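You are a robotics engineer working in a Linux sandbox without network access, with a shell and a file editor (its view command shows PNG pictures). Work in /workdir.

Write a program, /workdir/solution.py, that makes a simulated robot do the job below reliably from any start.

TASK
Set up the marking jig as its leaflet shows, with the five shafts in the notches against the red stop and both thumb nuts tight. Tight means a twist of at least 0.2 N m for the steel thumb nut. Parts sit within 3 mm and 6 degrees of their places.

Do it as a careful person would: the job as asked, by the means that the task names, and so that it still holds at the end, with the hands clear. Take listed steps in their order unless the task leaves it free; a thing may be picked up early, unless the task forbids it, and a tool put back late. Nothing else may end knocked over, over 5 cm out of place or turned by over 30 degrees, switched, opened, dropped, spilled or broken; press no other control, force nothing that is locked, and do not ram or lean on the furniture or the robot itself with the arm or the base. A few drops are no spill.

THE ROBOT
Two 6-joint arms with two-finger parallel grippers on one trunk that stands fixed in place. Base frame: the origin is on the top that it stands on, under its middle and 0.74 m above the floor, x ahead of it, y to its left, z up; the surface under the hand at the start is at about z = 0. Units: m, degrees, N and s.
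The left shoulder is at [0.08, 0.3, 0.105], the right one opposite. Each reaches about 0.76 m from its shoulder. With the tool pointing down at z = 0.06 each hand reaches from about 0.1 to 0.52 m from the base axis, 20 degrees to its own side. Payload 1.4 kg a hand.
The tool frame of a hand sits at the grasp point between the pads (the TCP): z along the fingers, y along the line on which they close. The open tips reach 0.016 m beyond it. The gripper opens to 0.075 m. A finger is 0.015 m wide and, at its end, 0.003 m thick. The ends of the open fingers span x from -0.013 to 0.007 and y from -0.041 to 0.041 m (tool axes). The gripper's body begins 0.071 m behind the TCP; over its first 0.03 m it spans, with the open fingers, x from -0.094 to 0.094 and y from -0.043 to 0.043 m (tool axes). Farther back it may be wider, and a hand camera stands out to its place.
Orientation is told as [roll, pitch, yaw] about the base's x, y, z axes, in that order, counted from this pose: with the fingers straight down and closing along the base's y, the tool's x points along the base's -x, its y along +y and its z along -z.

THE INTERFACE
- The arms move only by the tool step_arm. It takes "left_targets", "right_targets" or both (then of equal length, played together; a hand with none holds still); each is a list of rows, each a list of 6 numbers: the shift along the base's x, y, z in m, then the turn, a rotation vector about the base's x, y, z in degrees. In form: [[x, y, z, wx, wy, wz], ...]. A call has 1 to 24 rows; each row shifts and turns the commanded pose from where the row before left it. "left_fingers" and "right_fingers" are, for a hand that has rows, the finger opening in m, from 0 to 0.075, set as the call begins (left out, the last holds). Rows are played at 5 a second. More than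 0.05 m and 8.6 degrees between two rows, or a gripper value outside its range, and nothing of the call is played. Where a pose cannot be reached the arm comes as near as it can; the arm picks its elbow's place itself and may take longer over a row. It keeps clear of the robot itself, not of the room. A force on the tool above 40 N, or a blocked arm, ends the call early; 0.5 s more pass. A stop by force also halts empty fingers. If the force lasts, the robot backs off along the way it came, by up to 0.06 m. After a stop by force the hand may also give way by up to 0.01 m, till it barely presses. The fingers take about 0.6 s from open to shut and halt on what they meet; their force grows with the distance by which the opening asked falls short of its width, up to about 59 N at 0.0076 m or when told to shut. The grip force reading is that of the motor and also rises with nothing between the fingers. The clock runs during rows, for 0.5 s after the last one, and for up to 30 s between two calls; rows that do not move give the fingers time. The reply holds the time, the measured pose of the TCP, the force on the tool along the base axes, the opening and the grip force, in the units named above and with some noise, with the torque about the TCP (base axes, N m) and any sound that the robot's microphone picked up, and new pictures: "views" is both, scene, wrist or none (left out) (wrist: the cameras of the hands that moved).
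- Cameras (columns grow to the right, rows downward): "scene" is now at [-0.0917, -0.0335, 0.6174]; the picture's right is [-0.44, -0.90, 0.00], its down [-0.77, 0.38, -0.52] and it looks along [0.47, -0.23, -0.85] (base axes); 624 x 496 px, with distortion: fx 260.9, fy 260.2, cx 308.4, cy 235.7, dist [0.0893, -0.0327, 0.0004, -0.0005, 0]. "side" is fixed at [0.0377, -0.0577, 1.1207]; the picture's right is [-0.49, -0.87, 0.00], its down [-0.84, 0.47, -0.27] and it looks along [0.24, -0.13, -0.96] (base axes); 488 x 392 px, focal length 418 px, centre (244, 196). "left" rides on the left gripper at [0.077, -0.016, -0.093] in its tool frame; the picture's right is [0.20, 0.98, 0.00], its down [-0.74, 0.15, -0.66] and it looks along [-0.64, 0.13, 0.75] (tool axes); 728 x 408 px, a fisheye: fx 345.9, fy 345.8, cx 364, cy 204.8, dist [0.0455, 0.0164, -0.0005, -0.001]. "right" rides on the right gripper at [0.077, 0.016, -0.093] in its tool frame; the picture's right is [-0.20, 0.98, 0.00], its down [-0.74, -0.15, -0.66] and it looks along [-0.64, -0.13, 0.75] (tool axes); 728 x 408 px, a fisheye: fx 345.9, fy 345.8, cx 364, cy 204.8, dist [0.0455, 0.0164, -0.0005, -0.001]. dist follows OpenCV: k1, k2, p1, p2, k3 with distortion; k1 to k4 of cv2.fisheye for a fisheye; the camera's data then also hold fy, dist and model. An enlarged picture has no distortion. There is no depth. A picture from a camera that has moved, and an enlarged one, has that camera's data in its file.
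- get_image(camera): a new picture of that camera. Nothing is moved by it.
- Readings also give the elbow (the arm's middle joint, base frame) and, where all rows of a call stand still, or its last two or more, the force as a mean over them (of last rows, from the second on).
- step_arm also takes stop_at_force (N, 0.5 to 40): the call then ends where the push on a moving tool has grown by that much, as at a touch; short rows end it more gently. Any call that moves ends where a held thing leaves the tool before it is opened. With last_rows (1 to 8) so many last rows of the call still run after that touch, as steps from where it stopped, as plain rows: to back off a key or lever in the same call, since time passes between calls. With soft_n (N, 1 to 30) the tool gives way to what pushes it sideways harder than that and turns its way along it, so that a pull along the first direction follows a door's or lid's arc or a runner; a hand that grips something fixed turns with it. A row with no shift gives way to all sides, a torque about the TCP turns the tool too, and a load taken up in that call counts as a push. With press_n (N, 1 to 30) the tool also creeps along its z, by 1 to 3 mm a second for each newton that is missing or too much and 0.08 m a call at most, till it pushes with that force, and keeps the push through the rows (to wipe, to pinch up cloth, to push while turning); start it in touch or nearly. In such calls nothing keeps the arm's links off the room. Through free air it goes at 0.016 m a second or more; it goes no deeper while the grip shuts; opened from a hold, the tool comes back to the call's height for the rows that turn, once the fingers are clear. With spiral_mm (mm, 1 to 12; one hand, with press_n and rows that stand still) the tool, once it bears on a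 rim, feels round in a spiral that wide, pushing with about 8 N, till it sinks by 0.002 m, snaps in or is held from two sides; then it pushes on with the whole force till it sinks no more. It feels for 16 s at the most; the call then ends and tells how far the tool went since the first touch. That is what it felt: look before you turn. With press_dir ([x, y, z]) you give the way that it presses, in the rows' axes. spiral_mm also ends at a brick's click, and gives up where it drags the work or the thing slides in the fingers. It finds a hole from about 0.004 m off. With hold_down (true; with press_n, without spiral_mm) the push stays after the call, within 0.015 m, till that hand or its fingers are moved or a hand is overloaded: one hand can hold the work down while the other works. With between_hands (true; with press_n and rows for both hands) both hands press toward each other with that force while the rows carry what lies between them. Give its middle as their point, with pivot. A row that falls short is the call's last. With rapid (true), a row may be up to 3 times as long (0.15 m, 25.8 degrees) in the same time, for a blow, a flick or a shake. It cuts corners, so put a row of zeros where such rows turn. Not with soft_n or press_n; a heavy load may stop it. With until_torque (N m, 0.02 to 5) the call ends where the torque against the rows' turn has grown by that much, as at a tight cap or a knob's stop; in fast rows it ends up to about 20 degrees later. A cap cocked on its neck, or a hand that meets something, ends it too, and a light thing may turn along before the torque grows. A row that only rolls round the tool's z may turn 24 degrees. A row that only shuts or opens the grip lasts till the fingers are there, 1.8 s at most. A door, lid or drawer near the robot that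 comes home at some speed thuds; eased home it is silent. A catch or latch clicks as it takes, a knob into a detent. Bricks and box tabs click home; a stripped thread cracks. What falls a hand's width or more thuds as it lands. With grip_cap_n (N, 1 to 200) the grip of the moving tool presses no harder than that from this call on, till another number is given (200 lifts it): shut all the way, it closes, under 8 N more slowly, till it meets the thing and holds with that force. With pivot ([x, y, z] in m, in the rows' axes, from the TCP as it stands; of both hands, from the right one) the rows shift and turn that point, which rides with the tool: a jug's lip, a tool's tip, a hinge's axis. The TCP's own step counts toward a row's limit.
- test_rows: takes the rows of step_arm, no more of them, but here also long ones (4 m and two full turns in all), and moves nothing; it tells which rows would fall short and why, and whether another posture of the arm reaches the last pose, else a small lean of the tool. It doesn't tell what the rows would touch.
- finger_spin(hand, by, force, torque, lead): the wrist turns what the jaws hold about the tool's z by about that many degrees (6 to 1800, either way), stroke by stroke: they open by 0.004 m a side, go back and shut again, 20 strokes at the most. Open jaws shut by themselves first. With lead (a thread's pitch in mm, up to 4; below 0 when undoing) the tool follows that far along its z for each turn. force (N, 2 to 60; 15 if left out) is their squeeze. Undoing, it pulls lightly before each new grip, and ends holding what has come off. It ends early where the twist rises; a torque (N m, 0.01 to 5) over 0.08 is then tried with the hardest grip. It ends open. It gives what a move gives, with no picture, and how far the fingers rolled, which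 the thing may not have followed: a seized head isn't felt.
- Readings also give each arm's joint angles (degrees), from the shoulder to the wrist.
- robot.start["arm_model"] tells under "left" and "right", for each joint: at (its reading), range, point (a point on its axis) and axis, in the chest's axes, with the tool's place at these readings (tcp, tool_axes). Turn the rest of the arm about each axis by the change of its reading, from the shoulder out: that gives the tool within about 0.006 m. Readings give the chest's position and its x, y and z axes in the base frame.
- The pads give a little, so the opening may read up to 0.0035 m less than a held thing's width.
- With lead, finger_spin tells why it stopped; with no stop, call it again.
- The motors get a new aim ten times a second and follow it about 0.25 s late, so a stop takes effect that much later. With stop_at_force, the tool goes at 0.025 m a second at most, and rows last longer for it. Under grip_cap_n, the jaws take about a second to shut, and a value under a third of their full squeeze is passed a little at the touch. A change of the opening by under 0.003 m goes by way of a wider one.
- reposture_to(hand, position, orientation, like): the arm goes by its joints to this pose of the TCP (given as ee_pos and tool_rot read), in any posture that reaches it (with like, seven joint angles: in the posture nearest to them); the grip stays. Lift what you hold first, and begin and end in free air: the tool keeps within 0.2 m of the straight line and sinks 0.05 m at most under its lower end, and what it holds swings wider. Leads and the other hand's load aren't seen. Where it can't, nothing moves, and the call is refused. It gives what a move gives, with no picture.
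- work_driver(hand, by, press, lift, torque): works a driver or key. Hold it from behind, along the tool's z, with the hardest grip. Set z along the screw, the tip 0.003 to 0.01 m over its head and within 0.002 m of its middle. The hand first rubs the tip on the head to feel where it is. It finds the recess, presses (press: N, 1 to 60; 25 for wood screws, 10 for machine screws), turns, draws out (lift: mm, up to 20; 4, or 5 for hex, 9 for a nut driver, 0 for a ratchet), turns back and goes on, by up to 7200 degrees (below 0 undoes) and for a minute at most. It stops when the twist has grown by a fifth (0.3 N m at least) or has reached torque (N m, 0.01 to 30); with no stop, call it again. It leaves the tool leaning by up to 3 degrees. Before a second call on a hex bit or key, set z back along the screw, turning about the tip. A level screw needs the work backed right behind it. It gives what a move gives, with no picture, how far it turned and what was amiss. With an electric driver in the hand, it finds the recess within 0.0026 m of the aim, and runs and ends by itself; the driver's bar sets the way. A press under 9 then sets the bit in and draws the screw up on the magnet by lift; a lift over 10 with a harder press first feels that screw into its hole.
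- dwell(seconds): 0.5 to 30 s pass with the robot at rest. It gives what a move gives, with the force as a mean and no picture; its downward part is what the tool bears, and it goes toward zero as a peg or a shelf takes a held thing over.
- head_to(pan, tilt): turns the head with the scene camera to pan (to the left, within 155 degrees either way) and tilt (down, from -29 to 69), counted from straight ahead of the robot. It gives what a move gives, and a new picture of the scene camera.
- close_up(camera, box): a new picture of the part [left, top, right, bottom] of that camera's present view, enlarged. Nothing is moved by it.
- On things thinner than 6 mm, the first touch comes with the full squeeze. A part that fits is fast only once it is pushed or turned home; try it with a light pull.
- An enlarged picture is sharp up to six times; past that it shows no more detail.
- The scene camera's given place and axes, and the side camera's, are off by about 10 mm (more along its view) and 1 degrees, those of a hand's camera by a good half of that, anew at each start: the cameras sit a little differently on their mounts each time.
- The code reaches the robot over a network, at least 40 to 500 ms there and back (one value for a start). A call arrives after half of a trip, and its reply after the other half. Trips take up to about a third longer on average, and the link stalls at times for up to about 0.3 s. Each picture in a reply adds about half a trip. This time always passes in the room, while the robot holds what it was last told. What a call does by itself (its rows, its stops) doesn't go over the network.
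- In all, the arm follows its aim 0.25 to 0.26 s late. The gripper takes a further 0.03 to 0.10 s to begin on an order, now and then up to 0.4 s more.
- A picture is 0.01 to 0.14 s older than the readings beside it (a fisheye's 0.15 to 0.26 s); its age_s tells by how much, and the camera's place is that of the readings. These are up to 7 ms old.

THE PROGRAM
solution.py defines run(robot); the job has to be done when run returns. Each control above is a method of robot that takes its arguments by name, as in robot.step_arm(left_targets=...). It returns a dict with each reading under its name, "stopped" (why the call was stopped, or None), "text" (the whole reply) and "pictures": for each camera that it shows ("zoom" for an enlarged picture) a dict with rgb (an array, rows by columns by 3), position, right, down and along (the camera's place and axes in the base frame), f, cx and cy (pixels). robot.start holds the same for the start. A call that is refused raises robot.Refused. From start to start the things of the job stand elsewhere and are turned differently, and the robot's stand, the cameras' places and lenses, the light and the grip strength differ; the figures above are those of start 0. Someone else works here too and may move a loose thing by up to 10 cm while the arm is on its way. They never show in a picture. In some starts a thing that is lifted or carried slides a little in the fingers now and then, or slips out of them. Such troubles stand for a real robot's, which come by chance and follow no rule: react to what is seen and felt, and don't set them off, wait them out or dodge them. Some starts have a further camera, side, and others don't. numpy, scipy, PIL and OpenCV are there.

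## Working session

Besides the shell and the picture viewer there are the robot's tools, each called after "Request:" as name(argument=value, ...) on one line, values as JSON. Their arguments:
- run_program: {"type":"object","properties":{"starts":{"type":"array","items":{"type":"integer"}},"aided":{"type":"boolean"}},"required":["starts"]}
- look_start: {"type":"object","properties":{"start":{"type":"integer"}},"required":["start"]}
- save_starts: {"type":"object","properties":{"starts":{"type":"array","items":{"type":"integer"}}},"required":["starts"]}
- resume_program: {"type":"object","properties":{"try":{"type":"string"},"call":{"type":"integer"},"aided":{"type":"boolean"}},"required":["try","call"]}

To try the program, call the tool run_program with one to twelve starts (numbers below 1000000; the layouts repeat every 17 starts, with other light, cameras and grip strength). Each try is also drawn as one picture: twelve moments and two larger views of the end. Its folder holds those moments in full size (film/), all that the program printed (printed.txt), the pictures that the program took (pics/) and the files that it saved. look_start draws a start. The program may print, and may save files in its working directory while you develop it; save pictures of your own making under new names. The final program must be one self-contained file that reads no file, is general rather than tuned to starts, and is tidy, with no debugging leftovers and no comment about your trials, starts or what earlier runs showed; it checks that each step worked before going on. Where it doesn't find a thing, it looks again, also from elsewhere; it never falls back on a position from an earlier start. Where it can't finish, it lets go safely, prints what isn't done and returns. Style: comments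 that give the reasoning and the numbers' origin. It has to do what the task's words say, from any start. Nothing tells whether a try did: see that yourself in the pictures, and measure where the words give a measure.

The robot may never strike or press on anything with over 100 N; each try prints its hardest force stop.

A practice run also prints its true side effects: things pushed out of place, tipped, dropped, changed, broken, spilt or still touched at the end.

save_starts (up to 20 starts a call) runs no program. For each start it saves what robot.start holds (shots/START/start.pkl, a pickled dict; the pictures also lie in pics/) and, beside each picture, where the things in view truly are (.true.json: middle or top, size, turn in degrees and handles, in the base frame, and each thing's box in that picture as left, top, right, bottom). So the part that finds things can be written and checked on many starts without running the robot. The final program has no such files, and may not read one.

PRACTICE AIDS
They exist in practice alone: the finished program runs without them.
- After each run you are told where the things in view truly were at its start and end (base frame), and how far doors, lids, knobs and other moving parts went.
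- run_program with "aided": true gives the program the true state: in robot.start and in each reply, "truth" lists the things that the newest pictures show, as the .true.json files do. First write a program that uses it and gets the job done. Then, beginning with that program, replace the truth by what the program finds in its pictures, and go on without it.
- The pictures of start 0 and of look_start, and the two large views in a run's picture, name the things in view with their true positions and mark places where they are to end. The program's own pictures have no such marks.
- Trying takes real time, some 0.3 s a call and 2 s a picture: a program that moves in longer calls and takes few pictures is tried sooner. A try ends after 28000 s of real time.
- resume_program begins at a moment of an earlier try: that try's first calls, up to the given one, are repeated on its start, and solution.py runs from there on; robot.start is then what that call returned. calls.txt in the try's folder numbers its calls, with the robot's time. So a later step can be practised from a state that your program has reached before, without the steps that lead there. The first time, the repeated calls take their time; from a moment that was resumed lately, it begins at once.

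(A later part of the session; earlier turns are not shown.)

Request:
run_program(starts=[52,55,56,57,58,59,60,61,62,63,64,65], aided=true)

```text
start 52: the program ran to its end; ended at 1562 s after 778 calls; force stops 0; side effects: none; picture: runs/020_start52/film.png
truly, at the start (base frame, m): jig plate middle [0.383, -0.01, 0.033], turned 179.0 degrees; locating dowel middle [0.394, 0.365, 0.021], turned -87.0 degrees; brass sleeve middle [0.349, 0.131, 0.016], turned -150.0 degrees; notched rail middle [0.07, -0.155, 0.011], turned 165.0 degrees; locating dowel middle [0.449, 0.367, 0.021], turned -87.0 degrees; brass sleeve middle [0.517, 0.293, 0.016], turned 12.0 degrees; notched rail middle [0.305, -0.206, 0.011], turned 50.0 degrees; red stop middle [0.49, -0.185, 0.014], turned -84.0 degrees; clamp bar middle [0.183, 0.054, 0.006], turned -108.0 degrees; steel shaft middle [0.303, 0.361, 0.02], turned -100.0 degrees; steel shaft middle [0.294, 0.446, 0.006], turned -20.0 degrees; steel shaft middle [0.291, 0.298, 0.02], turned -100.0 degrees; steel shaft middle [0.286, 0.267, 0.02], turned -100.0 degrees; steel shaft middle [0.159, 0.246, 0.006], turned -171.0 degrees; steel thumb nut middle [0.324, 0.191, 0.01], turned -178.0 degrees; steel thumb nut middle [0.448, 0.181, 0.01], turned 167.0 degrees
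truly, at the end (base frame, m): jig plate middle [0.383, -0.01, 0.033], turned 179.0 degrees; locating dowel middle [0.427, -0.064, 0.022], turned -83.0 degrees; brass sleeve middle [0.487, -0.007, 0.032], turned -159.0 degrees; notched rail middle [0.383, 0.019, 0.027], turned 179.0 degrees; locating dowel middle [0.337, -0.062, 0.022], turned -147.0 degrees; brass sleeve middle [0.279, -0.003, 0.032], turned -160.0 degrees; notched rail middle [0.382, -0.029, 0.027], turned -1.0 degrees; red stop middle [0.382, -0.064, 0.03], turned 179.0 degrees; clamp bar middle [0.383, -0.005, 0.051], turned -1.0 degrees; steel shaft middle [0.447, -0.007, 0.039], turned 179.0 degrees; steel shaft middle [0.415, -0.007, 0.039], turned 179.0 degrees; steel shaft middle [0.351, -0.006, 0.039], turned 179.0 degrees; steel shaft middle [0.383, -0.006, 0.039], turned 179.0 degrees; steel shaft middle [0.319, -0.005, 0.039], turned -1.0 degrees; steel thumb nut middle [0.279, -0.003, 0.067], turned 93.0 degrees; steel thumb nut middle [0.487, -0.007, 0.067], turned 103.0 degrees
At the rail: the things under the hand are not as they were.
The jig is set up and both nuts are tight.
undone []

start 55: the program ran to its end; ended at 1352 s after 678 calls; force stops 0; side effects: none; picture: runs/020_start55/film.png
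truly, at the start (base frame, m): jig plate middle [0.257, 0.047, 0.033], turned 178.0 degrees; locating dowel middle [0.398, 0.398, 0.021], turned -82.0 degrees; brass sleeve middle [0.502, 0.336, 0.016], turned -37.0 degrees; notched rail middle [0.346, -0.199, 0.011], turned 113.0 degrees; locating dowel middle [0.453, 0.405, 0.021], turned -82.0 degrees; brass sleeve middle [0.322, 0.437, 0.016], turned -153.0 degrees; notched rail middle [0.114, -0.139, 0.011], turned -56.0 degrees; red stop middle [0.438, -0.18, 0.014], turned -96.0 degrees; clamp bar middle [0.431, 0.037, 0.006], turned -83.0 degrees; steel shaft middle [0.29, 0.365, 0.02], turned -94.0 degrees; steel shaft middle [0.288, 0.333, 0.02], turned -94.0 degrees; steel shaft middle [0.169, 0.283, 0.006], turned 49.0 degrees; steel shaft middle [0.283, 0.269, 0.02], turned -94.0 degrees; steel shaft middle [0.178, 0.179, 0.006], turned -139.0 degrees; steel thumb nut middle [0.395, 0.243, 0.011], turned 149.0 degrees; steel thumb nut middle [0.469, 0.29, 0.024], turned 98.0 degrees
truly, at the end (base frame, m): jig plate middle [0.257, 0.047, 0.033], turned 178.0 degrees; locating dowel middle [0.3, -0.008, 0.022], turned -143.0 degrees; brass sleeve middle [0.153, 0.056, 0.032], turned -168.0 degrees; notched rail middle [0.258, 0.076, 0.027], turned 178.0 degrees; locating dowel middle [0.21, -0.004, 0.022], turned 144.0 degrees; brass sleeve middle [0.361, 0.048, 0.032], turned 84.0 degrees; notched rail middle [0.256, 0.028, 0.027], turned -2.0 degrees; red stop middle [0.255, -0.007, 0.03], turned 178.0 degrees; clamp bar middle [0.257, 0.052, 0.051], turned -3.0 degrees; steel shaft middle [0.257, 0.052, 0.039], turned 178.0 degrees; steel shaft middle [0.289, 0.051, 0.039], turned 178.0 degrees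; steel shaft middle [0.193, 0.053, 0.039], turned 178.0 degrees; steel shaft middle [0.321, 0.049, 0.039], turned 178.0 degrees; steel shaft middle [0.225, 0.052, 0.039], turned 178.0 degrees; steel thumb nut middle [0.153, 0.056, 0.067], turned 126.0 degrees; steel thumb nut middle [0.361, 0.048, 0.067], turned 34.0 degrees
At the shaft: the left hand is held up.
The jig is set up and both nuts are tight.
undone []

start 56: the program ran to its end; ended at 1443 s after 662 calls; force stops 0; side effects: none; picture: runs/020_start56/film.png
truly, at the start (base frame, m): jig plate middle [0.325, -0.24, 0.033], turned -90.0 degrees; locating dowel middle [0.397, 0.065, 0.021], turned -89.0 degrees; brass sleeve middle [0.436, -0.177, 0.016], turned -69.0 degrees; notched rail middle [0.146, -0.447, 0.011], turned -143.0 degrees; locating dowel middle [0.453, 0.065, 0.021], turned -89.0 degrees; brass sleeve middle [0.346, 0.071, 0.016], turned -83.0 degrees; notched rail middle [0.344, -0.478, 0.011], turned -95.0 degrees; red stop middle [0.407, -0.496, 0.014], turned -106.0 degrees; clamp bar middle [0.486, -0.304, 0.006], turned 90.0 degrees; steel shaft middle [0.291, 0.172, 0.006], turned 98.0 degrees; steel shaft middle [0.115, -0.026, 0.006], turned 136.0 degrees; steel shaft middle [0.266, 0.023, 0.02], turned -85.0 degrees; steel shaft middle [0.269, -0.008, 0.02], turned -85.0 degrees; steel shaft middle [0.272, -0.04, 0.02], turned -85.0 degrees; steel thumb nut middle [0.422, -0.059, 0.024], turned -32.0 degrees; steel thumb nut middle [0.512, -0.056, 0.015], turned -22.0 degrees
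truly, at the end (base frame, m): jig plate middle [0.325, -0.24, 0.033], turned -90.0 degrees; locating dowel middle [0.378, -0.195, 0.022], turned -11.0 degrees; brass sleeve middle [0.321, -0.136, 0.032], turned -94.0 degrees; notched rail middle [0.296, -0.24, 0.027], turned 90.0 degrees; locating dowel middle [0.378, -0.285, 0.022], turned -124.0 degrees; brass sleeve middle [0.32, -0.345, 0.032], turned -149.0 degrees; notched rail middle [0.344, -0.24, 0.027], turned 90.0 degrees; red stop middle [0.379, -0.24, 0.03], turned 90.0 degrees; clamp bar middle [0.32, -0.24, 0.051], turned -90.0 degrees; steel shaft middle [0.321, -0.304, 0.039], turned -90.0 degrees; steel shaft middle [0.321, -0.176, 0.039], turned 90.0 degrees; steel shaft middle [0.321, -0.272, 0.039], turned -90.0 degrees; steel shaft middle [0.321, -0.24, 0.039], turned -90.0 degrees; steel shaft middle [0.321, -0.208, 0.039], turned -90.0 degrees; steel thumb nut middle [0.32, -0.136, 0.067], turned -143.0 degrees; steel thumb nut middle [0.32, -0.344, 0.067], turned 146.0 degrees
The jig is set up and both nuts are tight.
undone []

start 57: the program ran to its end; ended at 1373 s after 770 calls; force stops 0; side effects: none; picture: runs/020_start57/film.png
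truly, at the start (base frame, m): jig plate middle [0.325, -0.14, 0.033], turned -90.0 degrees; locating dowel middle [0.371, 0.164, 0.021], turned -86.0 degrees; brass sleeve middle [0.399, 0.205, 0.016], turned -111.0 degrees; notched rail middle [0.168, -0.174, 0.011], turned 99.0 degrees; locating dowel middle [0.427, 0.168, 0.021], turned -86.0 degrees; brass sleeve middle [0.456, 0.092, 0.03], turned -124.0 degrees; notched rail middle [0.197, -0.37, 0.011], turned -51.0 degrees; red stop middle [0.418, -0.447, 0.014], turned -137.0 degrees; clamp bar middle [0.438, -0.128, 0.006], turned -97.0 degrees; steel shaft middle [0.284, 0.258, 0.009], turned -157.0 degrees; steel shaft middle [0.279, 0.172, 0.02], turned -92.0 degrees; steel shaft middle [0.278, 0.14, 0.02], turned -92.0 degrees; steel shaft middle [0.277, 0.108, 0.02], turned -92.0 degrees; steel shaft middle [0.143, 0.037, 0.006], turned 133.0 degrees; steel thumb nut middle [0.387, 0.057, 0.024], turned 145.0 degrees; steel thumb nut middle [0.435, 0.053, 0.024], turned 94.0 degrees
truly, at the end (base frame, m): jig plate middle [0.325, -0.14, 0.033], turned -90.0 degrees; locating dowel middle [0.378, -0.095, 0.022], turned 11.0 degrees; brass sleeve middle [0.32, -0.244, 0.032], turned -167.0 degrees; notched rail middle [0.344, -0.14, 0.027], turned 90.0 degrees; locating dowel middle [0.378, -0.185, 0.022], turned -101.0 degrees; brass sleeve middle [0.32, -0.036, 0.032], turned -108.0 degrees; notched rail middle [0.296, -0.14, 0.027], turned 90.0 degrees; red stop middle [0.379, -0.14, 0.03], turned -90.0 degrees; clamp bar middle [0.32, -0.139, 0.051], turned -90.0 degrees; steel shaft middle [0.321, -0.172, 0.039], turned 90.0 degrees; steel shaft middle [0.321, -0.076, 0.039], turned -90.0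 degrees; steel shaft middle [0.321, -0.14, 0.039], turned 90.0 degrees; steel shaft middle [0.321, -0.108, 0.039], turned -90.0 degrees; steel shaft middle [0.321, -0.204, 0.039], turned 90.0 degrees; steel thumb nut middle [0.32, -0.244, 0.067], turned 100.0 degrees; steel thumb nut middle [0.32, -0.036, 0.067], turned 55.0 degrees
At the rail: the rail does not go home.
The jig is set up and both nuts are tight.
undone []

start 58: the program ran to its end; ended at 1188 s after 648 calls; force stops 0; side effects: none; picture: runs/020_start58/film.png
truly, at the start (base frame, m): jig plate middle [0.264, -0.208, 0.033], turned -4.0 degrees; locating dowel middle [0.388, 0.066, 0.021], turned -92.0 degrees; brass sleeve middle [0.443, -0.247, 0.016], turned -65.0 degrees; notched rail middle [0.175, -0.497, 0.011], turned 65.0 degrees; locating dowel middle [0.444, 0.065, 0.021], turned -92.0 degrees; brass sleeve middle [0.414, 0.141, 0.016], turned -34.0 degrees; notched rail middle [0.255, -0.447, 0.011], turned -93.0 degrees; red stop middle [0.412, -0.555, 0.014], turned 95.0 degrees; clamp bar middle [0.265, -0.315, 0.006], turned 175.0 degrees; steel shaft middle [0.225, 0.116, 0.006], turned 108.0 degrees; steel shaft middle [0.082, -0.075, 0.006], turned 171.0 degrees; steel shaft middle [0.28, 0.005, 0.02], turned -90.0 degrees; steel shaft middle [0.218, -0.099, 0.006], turned -103.0 degrees; steel shaft middle [0.28, -0.059, 0.02], turned -90.0 degrees; steel thumb nut middle [0.416, -0.074, 0.024], turned 172.0 degrees; steel thumb nut middle [0.486, -0.113, 0.01], turned -153.0 degrees
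truly, at the end (base frame, m): jig plate middle [0.264, -0.208, 0.033], turned -4.0 degrees; locating dowel middle [0.223, -0.152, 0.022], turned -96.0 degrees; brass sleeve middle [0.16, -0.206, 0.032], turned 14.0 degrees; notched rail middle [0.266, -0.189, 0.027], turned 176.0 degrees; locating dowel middle [0.313, -0.158, 0.022], turned -105.0 degrees; brass sleeve middle [0.368, -0.22, 0.032], turned -13.0 degrees; notched rail middle [0.263, -0.237, 0.027], turned -4.0 degrees; red stop middle [0.268, -0.154, 0.03], turned 176.0 degrees; clamp bar middle [0.265, -0.213, 0.051], turned 176.0 degrees; steel shaft middle [0.264, -0.212, 0.039], turned 176.0 degrees; steel shaft middle [0.328, -0.216, 0.039], turned 176.0 degrees; steel shaft middle [0.232, -0.21, 0.039], turned -4.0 degrees; steel shaft middle [0.296, -0.214, 0.039], turned 176.0 degrees; steel shaft middle [0.201, -0.207, 0.039], turned -4.0 degrees; steel thumb nut middle [0.16, -0.205, 0.067], turned 99.0 degrees; steel thumb nut middle [0.368, -0.221, 0.067], turned 142.0 degrees
The jig is set up and both nuts are tight.
undone []

start 59: the program ran to its end; ended at 467 s after 235 calls; force stops 0; side effects: none; picture: runs/020_start59/film.png
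truly, at the start (base frame, m): jig plate middle [0.25, -0.298, 0.033], turned 175.0 degrees; locating dowel middle [0.377, -0.047, 0.021], turned -79.0 degrees; brass sleeve middle [0.393, 0.035, 0.016], turned -128.0 degrees; notched rail middle [0.399, -0.673, 0.011], turned 19.0 degrees; locating dowel middle [0.432, -0.037, 0.021], turned -79.0 degrees; brass sleeve middle [0.217, 0.031, 0.016], turned 120.0 degrees; notched rail middle [0.108, -0.542, 0.011], turned 117.0 degrees; red stop middle [0.305, -0.556, 0.014], turned 18.0 degrees; clamp bar middle [0.46, -0.436, 0.006], turned -83.0 degrees; steel shaft middle [0.211, -0.041, 0.02], turned -107.0 degrees; steel shaft middle [0.201, -0.072, 0.02], turned -107.0 degrees; steel shaft middle [0.192, -0.102, 0.02], turned -107.0 degrees; steel shaft middle [0.182, -0.133, 0.02], turned -107.0 degrees; steel shaft middle [0.173, -0.164, 0.02], turned -107.0 degrees; steel thumb nut middle [0.441, -0.162, 0.024], turned 81.0 degrees; steel thumb nut middle [0.468, -0.243, 0.01], turned -155.0 degrees
truly, at the end (base frame, m): jig plate middle [0.25, -0.298, 0.033], turned 175.0 degrees; brass sleeve middle [0.393, 0.035, 0.016], turned -128.0 degrees; notched rail middle [0.252, -0.269, 0.027], turned 175.0 degrees; locating dowel middle [0.2, -0.347, 0.022], turned -88.0 degrees; brass sleeve middle [0.354, -0.301, 0.032], turned 43.0 degrees; notched rail middle [0.248, -0.317, 0.027], turned 175.0 degrees; red stop middle [0.245, -0.351, 0.03], turned -5.0 degrees; clamp bar middle [0.46, -0.436, 0.006], turned -83.0 degrees; steel shaft middle [0.211, -0.041, 0.02], turned -107.0 degrees; steel shaft middle [0.201, -0.072, 0.02], turned -107.0 degrees; steel shaft middle [0.192, -0.102, 0.02],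 turned -107.0 degrees; steel shaft middle [0.182, -0.133, 0.02], turned -107.0 degrees; steel shaft middle [0.173, -0.164, 0.02], turned -107.0 degrees; steel thumb nut middle [0.441, -0.162, 0.024], turned 81.0 degrees; steel thumb nut middle [0.468, -0.243, 0.01], turned -155.0 degrees
At the sleeve: no hand can get at a sleeve.
At the sleeve: no hand can get at a sleeve.
At the sleeve: no hand can get at a sleeve.
At the sleeve: no hand can get at a sleeve.
At the sleeve: no hand can get at a sleeve.
At the sleeve: no hand can get at a sleeve.
At the sleeve: no hand can get at a sleeve.
At the sleeve: no hand can get at a sleeve.
Not done: 1 x sleeve.
Not done: 5 x shaft.
Not done: 1 x bar.
Not done: 2 x nut.
undone ['sleeve', 'shaft', 'shaft', 'shaft', 'shaft', 'shaft', 'bar', 'nut', 'nut']

start 60: the program ran to its end; ended at 674 s after 394 calls; force stops 0; side effects: none; picture: runs/020_start60/film.png
truly, at the start (base frame, m): jig plate middle [0.188, 0.045, 0.033], turned -90.0 degrees; locating dowel middle [0.387, 0.401, 0.021], turned -80.0 degrees; brass sleeve middle [0.395, 0.054, 0.016], turned -100.0 degrees; notched rail middle [0.117, -0.136, 0.011], turned 14.0 degrees; locating dowel middle [0.442, 0.411, 0.021], turned -80.0 degrees; brass sleeve middle [0.468, -0.068, 0.016], turned -68.0 degrees; notched rail middle [0.35, 0.009, 0.011], turned -95.0 degrees; red stop middle [0.495, -0.257, 0.014], turned 21.0 degrees; clamp bar middle [0.436, -0.042, 0.006], turned 87.0 degrees; steel shaft middle [0.285, 0.421, 0.006], turned -123.0 degrees; steel shaft middle [0.28, 0.337, 0.02], turned -90.0 degrees; steel shaft middle [0.18, 0.344, 0.006], turned -154.0 degrees; steel shaft middle [0.28, 0.273, 0.02], turned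 -90.0 degrees; steel shaft middle [0.361, 0.151, 0.006], turned -100.0 degrees; steel thumb nut middle [0.342, 0.289, 0.01], turned 173.0 degrees; steel thumb nut middle [0.456, 0.165, 0.01], turned -30.0 degrees
truly, at the end (base frame, m): jig plate middle [0.188, 0.045, 0.033], turned -89.0 degrees; locating dowel middle [0.241, 0.091, 0.022], turned -146.0 degrees; brass sleeve middle [0.181, 0.149, 0.032], turned -66.0 degrees; notched rail middle [0.159, 0.045, 0.027], turned 91.0 degrees; locating dowel middle [0.242, 0.001, 0.022], turned -156.0 degrees; brass sleeve middle [0.184, -0.06, 0.032], turned -134.0 degrees; notched rail middle [0.207, 0.045, 0.027], turned -90.0 degrees; red stop middle [0.242, 0.046, 0.03], turned 90.0 degrees; clamp bar middle [0.183, 0.045, 0.051], turned 90.0 degrees; steel shaft middle [0.183, 0.013, 0.039], turned -89.0 degrees; steel shaft middle [0.184, 0.045, 0.04], turned -89.0 degrees; steel shaft middle [0.185, -0.019, 0.039], turned -89.0 degrees; steel shaft middle [0.184, 0.109, 0.039], turned -89.0 degrees; steel shaft middle [0.184, 0.077, 0.039], turned -89.0 degrees; steel thumb nut middle [0.342, 0.289, 0.01], turned 173.0 degrees; steel thumb nut middle [0.456, 0.165, 0.01], turned -30.0 degrees
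Not done: 2 x nut.
undone ['nut', 'nut']

start 61: the program ran to its end; ended at 1362 s after 738 calls; force stops 0; side effects: none; picture: runs/020_start61/film.png
truly, at the start (base frame, m): jig plate middle [0.275, -0.09, 0.033], turned -90.0 degrees; locating dowel middle [0.365, 0.24, 0.021], turned -103.0 degrees; brass sleeve middle [0.143, -0.105, 0.016], turned 101.0 degrees; notched rail middle [0.068, -0.136, 0.011], turned -100.0 degrees; locating dowel middle [0.419, 0.227, 0.021], turned -103.0 degrees; brass sleeve middle [0.182, -0.06, 0.016], turned 30.0 degrees; notched rail middle [0.373, -0.428, 0.011], turned 94.0 degrees; red stop middle [0.222, -0.321, 0.014], turned -77.0 degrees; clamp bar middle [0.417, -0.115, 0.006], turned -82.0 degrees; steel shaft middle [0.021, 0.136, 0.006], turned -63.0 degrees; steel shaft middle [0.18, 0.287, 0.006], turned 124.0 degrees; steel shaft middle [0.229, 0.155, 0.02], turned -90.0 degrees; steel shaft middle [0.23, 0.123, 0.02], turned -90.0 degrees; steel shaft middle [0.23, 0.091, 0.02], turned -90.0 degrees; steel thumb nut middle [0.298, 0.17, 0.01], turned 0.0 degrees; steel thumb nut middle [0.413, 0.153, 0.024], turned -27.0 degrees
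truly, at the end (base frame, m): jig plate middle [0.275, -0.09, 0.033], turned -90.0 degrees; locating dowel middle [0.328, -0.045, 0.022], turned -124.0 degrees; brass sleeve middle [0.271, 0.013, 0.032], turned -179.0 degrees; notched rail middle [0.246, -0.09, 0.027], turned -90.0 degrees; locating dowel middle [0.328, -0.135, 0.022], turned 11.0 degrees; brass sleeve middle [0.27, -0.194, 0.032], turned -12.0 degrees; notched rail middle [0.294, -0.09, 0.027], turned -90.0 degrees; red stop middle [0.329, -0.091, 0.03], turned 90.0 degrees; clamp bar middle [0.27, -0.09, 0.051], turned -90.0 degrees; steel shaft middle [0.27, -0.026, 0.039], turned 90.0 degrees; steel shaft middle [0.271, -0.154, 0.039], turned -90.0 degrees; steel shaft middle [0.271, -0.122, 0.039], turned 90.0 degrees; steel shaft middle [0.271, -0.09, 0.039], turned -90.0 degrees; steel shaft middle [0.271, -0.058, 0.039], turned -90.0 degrees; steel thumb nut middle [0.27, -0.194, 0.067], turned 16.0 degrees; steel thumb nut middle [0.27, 0.014, 0.067], turned -57.0 degrees
At the rail: the left hand did not get there.
The jig is set up and both nuts are tight.
undone []

start 62: the program ran to its end; ended at 1658 s after 784 calls; force stops 0; side effects: none; picture: runs/020_start62/film.png
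truly, at the start (base frame, m): jig plate middle [0.325, -0.14, 0.033], turned -90.0 degrees; locating dowel middle [0.38, 0.157, 0.021], turned -88.0 degrees; brass sleeve middle [0.235, -0.061, 0.016], turned 166.0 degrees; notched rail middle [0.223, -0.429, 0.011], turned 97.0 degrees; locating dowel middle [0.436, 0.159, 0.021], turned -88.0 degrees; brass sleeve middle [0.516, 0.226, 0.016], turned -137.0 degrees; notched rail middle [0.288, -0.415, 0.011], turned -90.0 degrees; red stop middle [0.389, -0.357, 0.014], turned -90.0 degrees; clamp bar middle [0.44, -0.257, 0.006], turned 98.0 degrees; steel shaft middle [0.106, 0.141, 0.006], turned -45.0 degrees; steel shaft middle [0.28, 0.123, 0.02], turned -90.0 degrees; steel shaft middle [0.28, 0.091, 0.02], turned -90.0 degrees; steel shaft middle [0.28, 0.059, 0.02], turned -90.0 degrees; steel shaft middle [0.125, -0.016, 0.006], turned 17.0 degrees; steel thumb nut middle [0.385, 0.041, 0.024], turned 92.0 degrees; steel thumb nut middle [0.46, 0.031, 0.024], turned 10.0 degrees
truly, at the end (base frame, m): jig plate middle [0.325, -0.14, 0.033], turned -90.0 degrees; locating dowel middle [0.378, -0.095, 0.022], turned 48.0 degrees; brass sleeve middle [0.32, -0.036, 0.032], turned 156.0 degrees; notched rail middle [0.344, -0.14, 0.027], turned -90.0 degrees; locating dowel middle [0.378, -0.185, 0.022], turned -126.0 degrees; brass sleeve middle [0.32, -0.243, 0.032], turned -104.0 degrees; notched rail middle [0.296, -0.14, 0.027], turned 90.0 degrees; red stop middle [0.379, -0.14, 0.03], turned 90.0 degrees; clamp bar middle [0.319, -0.14, 0.051], turned -90.0 degrees; steel shaft middle [0.321, -0.108, 0.039], turned -90.0 degrees; steel shaft middle [0.321, -0.204, 0.039], turned 90.0 degrees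; steel shaft middle [0.321, -0.172, 0.039], turned -90.0 degrees; steel shaft middle [0.321, -0.14, 0.039], turned -90.0 degrees; steel shaft middle [0.321, -0.076, 0.039], turned -90.0 degrees; steel thumb nut middle [0.32, -0.036, 0.067], turned 49.0 degrees; steel thumb nut middle [0.32, -0.244, 0.067], turned 109.0 degrees
At the sleeve: the sleeve is not where it was.
At the nut: the move was stopped: stopped in row 2 (right hand): the held thing left the tool; the commanded pose is now the measured one.
At the nut: the move was stopped: stopped in row 2 (right hand): the held thing left the tool; the commanded pose is now the measured one.
The jig is set up and both nuts are tight.
undone []

start 63: the program ran to its end; ended at 1183 s after 636 calls; force stops 0; side effects: none; picture: runs/020_start63/film.png
truly, at the start (base frame, m): jig plate middle [0.265, -0.009, 0.033], turned -1.0 degrees; locating dowel middle [0.413, 0.371, 0.021], turned -98.0 degrees; brass sleeve middle [0.323, 0.414, 0.016], turned -122.0 degrees; notched rail middle [0.24, -0.304, 0.011], turned -33.0 degrees; locating dowel middle [0.468, 0.363, 0.021], turned -98.0 degrees; brass sleeve middle [0.18, 0.344, 0.016], turned -29.0 degrees; notched rail middle [0.194, -0.181, 0.011], turned 166.0 degrees; red stop middle [0.428, -0.22, 0.014], turned -60.0 degrees; clamp bar middle [0.453, 0.004, 0.006], turned -88.0 degrees; steel shaft middle [0.204, 0.46, 0.006], turned -26.0 degrees; steel shaft middle [0.299, 0.269, 0.02], turned -92.0 degrees; steel shaft middle [0.298, 0.237, 0.02], turned -92.0 degrees; steel shaft middle [0.297, 0.205, 0.02], turned -92.0 degrees; steel shaft middle [0.105, 0.148, 0.006], turned 82.0 degrees; steel thumb nut middle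 [0.353, 0.151, 0.01], turned 173.0 degrees; steel thumb nut middle [0.442, 0.24, 0.024], turned -70.0 degrees
truly, at the end (base frame, m): jig plate middle [0.265, -0.009, 0.033], turned -1.0 degrees; locating dowel middle [0.221, 0.045, 0.022], turned -170.0 degrees; brass sleeve middle [0.161, -0.012, 0.032], turned 134.0 degrees; notched rail middle [0.264, -0.038, 0.027], turned -1.0 degrees; locating dowel middle [0.311, 0.043, 0.022], turned -170.0 degrees; notched rail middle [0.265, 0.01, 0.027], turned 179.0 degrees; red stop middle [0.265, 0.045, 0.03], turned -1.0 degrees; clamp bar middle [0.265, -0.014, 0.051], turned -1.0 degrees; steel shaft middle [0.329, -0.015, 0.039], turned 179.0 degrees; steel shaft middle [0.233, -0.012, 0.039], turned 179.0 degrees; steel shaft middle [0.265, -0.013, 0.039], turned 179.0 degrees; steel shaft middle [0.297, -0.016, 0.039], turned 179.0 degrees; steel shaft middle [0.201, -0.012, 0.039], turned -1.0 degrees; steel thumb nut middle [0.161, -0.012, 0.067], turned 94.0 degrees; steel thumb nut middle [0.369, -0.016, 0.067], turned 168.0 degrees
The jig is set up and both nuts are tight.
undone []

start 64: the program ran to its end; ended at 1239 s after 672 calls; force stops 0; side effects: none; picture: runs/020_start64/film.png
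truly, at the start (base frame, m): jig plate middle [0.225, -0.24, 0.033], turned -90.0 degrees; locating dowel middle [0.309, 0.064, 0.021], turned -84.0 degrees; brass sleeve middle [0.239, 0.072, 0.016], turned 20.0 degrees; notched rail middle [0.055, -0.497, 0.011], turned -139.0 degrees; locating dowel middle [0.365, 0.07, 0.021], turned -84.0 degrees; brass sleeve middle [0.074, -0.129, 0.016], turned 122.0 degrees; notched rail middle [0.334, -0.516, 0.011], turned -75.0 degrees; red stop middle [0.26, -0.471, 0.014], turned 90.0 degrees; clamp bar middle [0.376, -0.273, 0.006], turned -87.0 degrees; steel shaft middle [0.331, 0.143, 0.006], turned -70.0 degrees; steel shaft middle [0.187, 0.026, 0.02], turned -91.0 degrees; steel shaft middle [0.132, 0.122, 0.006], turned 106.0 degrees; steel shaft middle [0.186, -0.038, 0.02], turned -91.0 degrees; steel shaft middle [0.102, -0.037, 0.006], turned 172.0 degrees; steel thumb nut middle [0.308, -0.032, 0.024], turned 174.0 degrees; steel thumb nut middle [0.385, -0.09, 0.01], turned -29.0 degrees
truly, at the end (base frame, m): jig plate middle [0.225, -0.24, 0.033], turned -90.0 degrees; locating dowel middle [0.278, -0.195, 0.022], turned -121.0 degrees; brass sleeve middle [0.219, -0.344, 0.032], turned 72.0 degrees; notched rail middle [0.196, -0.24, 0.027], turned 90.0 degrees; locating dowel middle [0.278, -0.285, 0.022], turned 111.0 degrees; brass sleeve middle [0.22, -0.136, 0.032], turned 72.0 degrees; notched rail middle [0.244, -0.24, 0.027], turned 90.0 degrees; red stop middle [0.279, -0.24, 0.03], turned -90.0 degrees; clamp bar middle [0.219, -0.24, 0.051], turned -90.0 degrees; steel shaft middle [0.221, -0.304, 0.039], turned 90.0 degrees; steel shaft middle [0.221, -0.24, 0.039], turned -90.0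 degrees; steel shaft middle [0.221, -0.272, 0.039], turned 90.0 degrees; steel shaft middle [0.221, -0.208, 0.039], turned -90.0 degrees; steel shaft middle [0.221, -0.176, 0.039], turned 90.0 degrees; steel thumb nut middle [0.22, -0.136, 0.067], turned 67.0 degrees; steel thumb nut middle [0.22, -0.344, 0.067], turned -164.0 degrees
The jig is set up and both nuts are tight.
undone []

start 65: the program ran to its end; ended at 1077 s after 686 calls; force stops 0; side effects: none; picture: runs/020_start65/film.png
truly, at the start (base frame, m): jig plate middle [0.325, -0.14, 0.033], turned -90.0 degrees; locating dowel middle [0.417, 0.176, 0.021], turned -95.0 degrees; brass sleeve middle [0.16, -0.056, 0.016], turned -115.0 degrees; notched rail middle [0.245, -0.505, 0.011], turned 76.0 degrees; locating dowel middle [0.473, 0.171, 0.021], turned -95.0 degrees; brass sleeve middle [0.168, 0.073, 0.016], turned 161.0 degrees; notched rail middle [0.324, -0.371, 0.011], turned -83.0 degrees; red stop middle [0.442, -0.363, 0.014], turned 98.0 degrees; clamp bar middle [0.445, -0.135, 0.006], turned -96.0 degrees; steel shaft middle [0.146, 0.177, 0.006], turned -38.0 degrees; steel shaft middle [0.28, 0.137, 0.02], turned -90.0 degrees; steel shaft middle [0.28, 0.105, 0.02], turned -90.0 degrees; steel shaft middle [0.28, 0.073, 0.02], turned -90.0 degrees; steel shaft middle [0.087, -0.099, 0.006], turned 124.0 degrees; steel thumb nut middle [0.398, 0.023, 0.012], turned -26.0 degrees; steel thumb nut middle [0.453, -0.044, 0.022], turned -153.0 degrees
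truly, at the end (base frame, m): jig plate middle [0.325, -0.14, 0.033], turned -90.0 degrees; locating dowel middle [0.378, -0.095, 0.022], turned -79.0 degrees; brass sleeve middle [0.32, -0.037, 0.032], turned 170.0 degrees; notched rail middle [0.344, -0.14, 0.027], turned -90.0 degrees; locating dowel middle [0.378, -0.185, 0.022], turned -124.0 degrees; brass sleeve middle [0.321, -0.244, 0.032], turned 83.0 degrees; notched rail middle [0.295, -0.14, 0.027], turned 90.0 degrees; red stop middle [0.379, -0.14, 0.03], turned -90.0 degrees; clamp bar middle [0.32, -0.141, 0.051], turned -90.0 degrees; steel shaft middle [0.321, -0.204, 0.039], turned -90.0 degrees; steel shaft middle [0.321, -0.172, 0.039], turned 90.0 degrees; steel shaft middle [0.321, -0.14, 0.039], turned -90.0 degrees; steel shaft middle [0.321, -0.108, 0.039], turned -90.0 degrees; steel shaft middle [0.321, -0.076, 0.039], turned 90.0 degrees; steel thumb nut middle [0.319, -0.036, 0.067], turned -57.0 degrees; steel thumb nut middle [0.013, -0.265, 0.013], turned 38.0 degrees
At the bar: the move was stopped: stopped in row 2 (right hand): the held thing left the tool; the commanded pose is now the measured one.
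At the nut: the nut does not catch its thread.
At the nut: no hand can get at a nut.
At the nut: no hand can get at a nut.
At the nut: no hand can get at a nut.
At the nut: no hand can get at a nut.
At the nut: no hand can get at a nut.
At the nut: no hand can get at a nut.
At the nut: no hand can get at a nut.
At the nut: no hand can get at a nut.
Not done: 1 x nut.
undone ['nut']
```

```bash
cd /workdir; cat lg.sh; for s in 52 55 56 57 58 59 60 61 62 63 64 65; do echo "== $s"; grep -E 'TROUBLE|leant|WRING' runs/020_start$s/log.txt | cut -c1-200 | grep -v "no hand can" | head -14; done
```

```text
#!/bin/bash
# lg.sh run from to [grep-v] [width]: log lines by call number
awk -v a=$2 -v b=$3 '{n=substr($1,2)+0; if(n>=a&&n<=b)print}' /workdir/runs/$1/log.txt | sed -e 's/ sd\[[^>]*>.*//' -e 's/step_arm //' -e 's/ x\[[^]]*\]//' -e 's/ cpu[0-9.]*//' -e 's/000000[0-9]*//' -e 's/ press_dir=\[0, 0, -1\]//' -e 's/\[0.0 0.0 0.0 0.0 0.0 0.0\]//' -e 's/ [0-9]*s\] */] /' -e 's/; the commanded pose is now the measured one//' -e 's/\(left\|right\)_fingers/f/' -e 's/ | .*//' | grep -v "${4:-@@@}" | cut -c1-${5:-190}
== 52
[101 194s] TROUBLE the things under the hand are not as they were
[614 1190s] WRING 0.55
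[747 1502s] WRING 0.56
[773 1550s] WRING 0.53
== 55
[300 534s] TROUBLE the left hand is held up
[548 1050s] WRING 0.54
[659 1319s] WRING 0.60
[673 1340s] WRING 0.56
== 56
[490 1026s] WRING 0.52
[639 1400s] WRING 0.54
[657 1430s] WRING 0.51
== 57
[180 287s] TROUBLE the rail does not go home
[625 1072s] WRING 0.61
[752 1342s] WRING 0.68
[765 1361s] WRING 0.52
== 58
[502 882s] WRING 0.52
[622 1147s] WRING 0.57
[643 1175s] WRING 0.61
== 59
== 60
== 61
[149 256s] TROUBLE the left hand did not get there
[559 989s] WRING 0.55
[714 1320s] WRING 0.53
[733 1352s] WRING 0.56
== 62
[228 513s] TROUBLE the sleeve is not where it was
[551 1168s] WRING 0.59
[689 1495s] WRING 0.53
[709 1527s] TROUBLE the move was stopped: stopped in row 2 (right hand): the held thing left the tool; the commanded pose is now the measured one
[742 1580s] TROUBLE the move was stopped: stopped in row 2 (right hand): the held thing left the tool; the commanded pose is now the measured one
[779 1646s] WRING 0.50
== 63
[466 830s] WRING 0.58
[608 1141s] WRING 0.52
[631 1170s] WRING 0.66
== 64
[529 930s] WRING 0.59
[650 1201s] WRING 0.58
[667 1226s] WRING 0.56
== 65
[354 564s] TROUBLE the move was stopped: stopped in row 2 (right hand): the held thing left the tool; the commanded pose is now the measured one
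[471 746s] TROUBLE the nut does not catch its thread
[604 1035s] WRING 0.58
```

```bash
cd /workdir; grep -E 'LEG|TROUBLE|SITS' runs/020_start60/log.txt | cut -c1-170 | tail -22; ./lg.sh 020_start60 372 394 "" 220 | tail -50
```

```text
[278 462s] LEG shaft left cost0.3 last=True from[169 348 6] tilt0 to[175 -13 40] tilt0 grip[-11 -0 -1] cpu121
[302 498s] SITS True 1.0
[302 498s] LEG shaft left cost0.5 last=True from[173 115 40] tilt0 to[173 115 40] tilt0 grip[0 11 1] cpu127
[306 504s] SITS True 0.9
[306 504s] LEG shaft left cost0.5 last=True from[174 83 41] tilt0 to[174 84 40] tilt0 grip[-11 0 -1] cpu128
[310 510s] SITS True 1.0
[310 510s] LEG shaft left cost0.5 last=True from[175 52 40] tilt0 to[175 52 40] tilt0 grip[-0 11 1] cpu130
[314 515s] SITS True 1.0
[314 515s] LEG shaft left cost0.5 last=True from[174 19 40] tilt0 to[175 20 40] tilt0 grip[-11 0 -1] cpu132
[318 521s] SITS True 1.3
[318 521s] LEG shaft right cost0.5 last=True from[176 -12 40] tilt0 to[176 -12 40] tilt0 grip[-11 0 -1] cpu134
[325 537s] SITS True 0.9
[325 537s] LEG bar right cost0.6 last=True from[426 -35 6] tilt1 to[174 52 51] tilt0 grip[-14 0 12] cpu135
[361 589s] SITS True 1.8
[375 600s] LEG nut left cost0.0 last=True from[445 172 9] tilt1 to[171 155 67] tilt0 grip[-0 0 13] cpu152
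[378 618s] LEG nut left cost1.0 last=True from[452 167 8] tilt30 to[171 155 67] tilt23 grip[-3 0 12] cpu156
[380 624s] LEG nut left cost0.0 last=True from[448 172 6] tilt1 to[171 155 67] tilt0 grip[-0 0 13] cpu160
[382 631s] LEG nut left cost1.1 last=True from[451 166 7] tilt12 to[171 155 67] tilt38 grip[-5 1 11] cpu165
[384 638s] LEG nut left cost0.0 last=True from[448 172 6] tilt2 to[171 155 67] tilt0 grip[0 -0 13] cpu169
[386 644s] LEG nut left cost1.2 last=True from[451 165 6] tilt28 to[171 155 67] tilt23 grip[-4 -0 14] cpu172
[388 650s] LEG nut left cost0.0 last=True from[448 172 6] tilt1 to[171 155 67] tilt0 grip[-0 0 13] cpu177
[390 657s] LEG nut left cost1.1 last=True from[451 166 7] tilt12 to[171 155 67] tilt38 grip[-5 -1 11] cpu181
[376] . f=0.036 l12[68.8 1.5 -329.8 0.6 80.9 2.0] ->[316.8 302.4 185.7][0.3 -29.9 -0.2] F[-2 -1 -1] M[0.05 -0.10 -0.02] w36.0 
[377] . f=0.036 l12[137.4 -136.3 -84.0 12.4 25.2 -53.3] ->[454.5 167.2 99.0][0.4 -3.1 -54.1] F[-1 1 -1] M[0.00 -0.08 0.04] w36.0 
[378] identify 0.69@53 0.65@1 0.65@3 0.65@52 0.64@31 0.62@1 0.62@44
[378] see nut s0.73 n78 z0.2 off[0.0 -0.2 -0.4 -0.1 0.3 -0.7]
[378] SAVED leg
[378] LEG nut left cost1.0 last=True from[452 167 8] tilt30 to[171 155 67] tilt23 grip[-3 0 12]
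[378] look tool[443.3 173.8 99.3] nut@plate[-111.7 276.5 9.0] z[-0.462 -0.647 0.607] TRUE[-115.3 270.1 10.0] tilt0
[379] . f=0.036 l8[3.7 -2.4 0.1 -19.8 -19.1 16.8] ->[458.1 161.7 97.1][-0.1 -30.0 -37.8] F[2 -1 1] M[0.03 0.03 0.00] w36.0 
[380] identify 0.70@1 0.70@1 0.70@2 0.69@1 0.67@1 0.66@1 0.66@1
[380] see nut s0.73 n100 z0.0 off[0.1 -0.0 -0.1 0.0 0.0 0.0]
[380] SAVED leg
[380] LEG nut left cost0.0 last=True from[448 172 6] tilt1 to[171 155 67] tilt0 grip[-0 0 13]
[380] look tool[446.9 168.3 98.4] nut@plate[-117.0 272.5 7.4] z[-0.013 -0.006 1.000] TRUE[-115.3 270.1 10.0] tilt0
[381] . f=0.036 l9[0.1 4.1 -0.2 21.7 18.2 -25.0] ->[457.8 166.5 99.9][0.1 -3.0 -63.0] F[-3 1 0] M[-0.01 0.00 0.00] w36.0 
[382] identify 0.75@50 0.73@53 0.71@25 0.70@2 0.69@25 0.69@24 0.69@10
[382] see nut s0.79 n84 z0.1 off[-0.1 -0.0 0.2 -0.4 0.1 -1.0]
[382] SAVED leg
[382] LEG nut left cost1.1 last=True from[451 166 7] tilt12 to[171 155 67] tilt38 grip[-5 1 11]
[382] look tool[446.0 173.2 100.3] nut@plate[-110.7 275.4 7.6] z[-0.557 -0.526 0.643] TRUE[-115.3 270.1 10.0] tilt0
[383] . f=0.036 l6[2.2 -3.9 -0.3 -8.9 -4.9 15.2] ->[459.8 161.6 95.8][-1.1 -12.2 -48.2] F[2 -2 0] M[0.03 0.00 0.00] w36.0 
[384] identify 0.69@1 0.69@2 0.69@2 0.69@2 0.68@2 0.68@1 0.68@1
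[384] see nut s0.77 n91 z0.2 off[0.1 -0.2 -0.2 -0.7 -0.0 0.2]
[384] SAVED leg
[384] LEG nut left cost0.0 last=True from[448 172 6] tilt2 to[171 155 67] tilt0 grip[0 -0 13]
[384] look tool[448.7 168.3 96.3] nut@plate[-116.9 271.8 6.5] z[-0.031 0.005 1.000] TRUE[-115.3 270.1 10.0] tilt0
[385] . f=0.036 l6[-2.0 4.1 0.7 7.5 5.6 -12.3] ->[457.8 167.6 100.3][-1.2 -3.4 -59.6] F[-10 4 -4] M[-0.02 -0.09 0.07] w36.0 
[386] identify 0.72@50 0.70@24 0.68@48 0.68@24 0.68@4 0.67@1 0.67@54
[386] see nut s0.76 n79 z0.1 off[-0.0 0.1 0.1 0.2 0.0 0.2]
[386] SAVED leg
[386] LEG nut left cost1.2 last=True from[451 165 6] tilt28 to[171 155 67] tilt23 grip[-4 -0 14]
[386] look tool[446.6 173.4 101.0] nut@plate[-110.2 275.2 7.5] z[-0.591 -0.494 0.637] TRUE[-115.3 270.1 10.0] tilt0
[387] . f=0.036 l7[-0.2 -3.6 -1.1 -20.2 -14.9 8.5] ->[457.9 161.5 96.7][-0.1 -27.8 -52.1] F[2 -1 -0] M[0.00 0.01 -0.04] w36.0 
[388] identify 0.68@1 0.66@1 0.65@1 0.65@1 0.65@0 0.64@1 0.63@0
[388] see nut s0.71 n99 z0.1 off[0.1 -0.1 -0.1 0.0 -0.3 -0.1]
[388] SAVED leg
[388] LEG nut left cost0.0 last=True from[448 172 6] tilt1 to[171 155 67] tilt0 grip[-0 0 13]
[388] look tool[446.7 168.8 97.9] nut@plate[-116.9 272.1 7.3] z[-0.011 -0.000 1.000] TRUE[-115.3 270.1 10.0] tilt0
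[389] . f=0.036 l7[-0.1 4.1 0.0 21.2 14.9 -8.1] ->[457.5 166.9 99.6][-0.7 -2.9 -59.5] F[-1 1 -0] M[-0.03 0.02 0.06] w36.0 
[390] identify 0.73@50 0.73@47 0.72@25 0.71@2 0.71@2 0.70@24 0.69@25
[390] see nut s0.77 n78 z0.3 off[0.2 0.1 -0.4 0.8 0.1 1.3]
[390] SAVED leg
[390] LEG nut left cost1.1 last=True from[451 166 7] tilt12 to[171 155 67] tilt38 grip[-5 -1 11]
[390] look tool[446.2 173.5 99.9] nut@plate[-110.6 275.4 7.9] z[-0.561 -0.515 0.648] TRUE[-115.3 270.1 10.0] tilt0
[391] . f=0.036 l6[2.2 -4.3 0.3 -8.0 -5.5 11.0] ->[459.4 162.7 96.1][-0.9 -11.5 -49.0] F[1 1 -0] M[-0.01 -0.02 0.00] w36.0 
[392] identify 0.71@1 0.67@0 0.67@1 0.67@2 0.66@1 0.66@31 0.65@59
[392] see nut s0.74 n92 z0.1 off[0.1 -0.1 -0.3 -0.2 -0.0 0.1]
[392] look tool[448.1 169.1 96.6] nut@plate[-117.0 271.9 5.9] z[-0.021 -0.008 1.000] TRUE[-115.3 270.1 10.0] tilt0
[393] .  l24[-167.3 137.4 361.6 -15.2 -86.2 46.8] ->[295.2 300.2 456.7][-178.3 -82.6 178.5] F[-1 2 -2] M[-0.01 0.05 -0.07] w36.0 
[394] .  l2[-44.2 -0.1 54.9 0.0 -13.3 -0.0] ->[250.0 299.7 512.9][-179.6 -69.5 179.7] F[0 0 3] M[-0.05 0.11 -0.06] w36.0 
[394] SAVED end
```

```bash
cd /workdir; cat crops.py; python3 crops.py 200 180 330 330 1.4 4 020_start60:378,378r,380,380r,382,382r,386,386r
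```

```text
"""crops.py out x0 y0 w h scale cols run:n ... (overlay pictures)"""
import sys,cv2,numpy as np,os
x0,y0,w,h=map(int,sys.argv[1:5]); s=float(sys.argv[5]); cols=int(sys.argv[6]); ims=[]
for a in sys.argv[7:]:
    r,ns=a.split(':')
    for n in ns.split(','):
        if n.endswith('r'):
            from rp import pics; im=cv2.imread(pics(r)[int(n[:-1])]); im=(255*(im/255.)**0.75).astype('u1')
        else: im=cv2.imread(f'/workdir/runs/{r}/k{int(n):04d}.jpg')
        im=cv2.resize(im[y0:y0+h,x0:x0+w],None,fx=s,fy=s,interpolation=cv2.INTER_CUBIC); cv2.putText(im,f"{r.split('start')[1]}:{n}",(4,16),0,.55,(0,255,255),2); ims.append(im)
while len(ims)%cols: ims.append(ims[0]*0)
cv2.imwrite('/workdir/v/m1.png',np.vstack([np.hstack(ims[i:i+cols]) for i in range(0,len(ims),cols)]))
```

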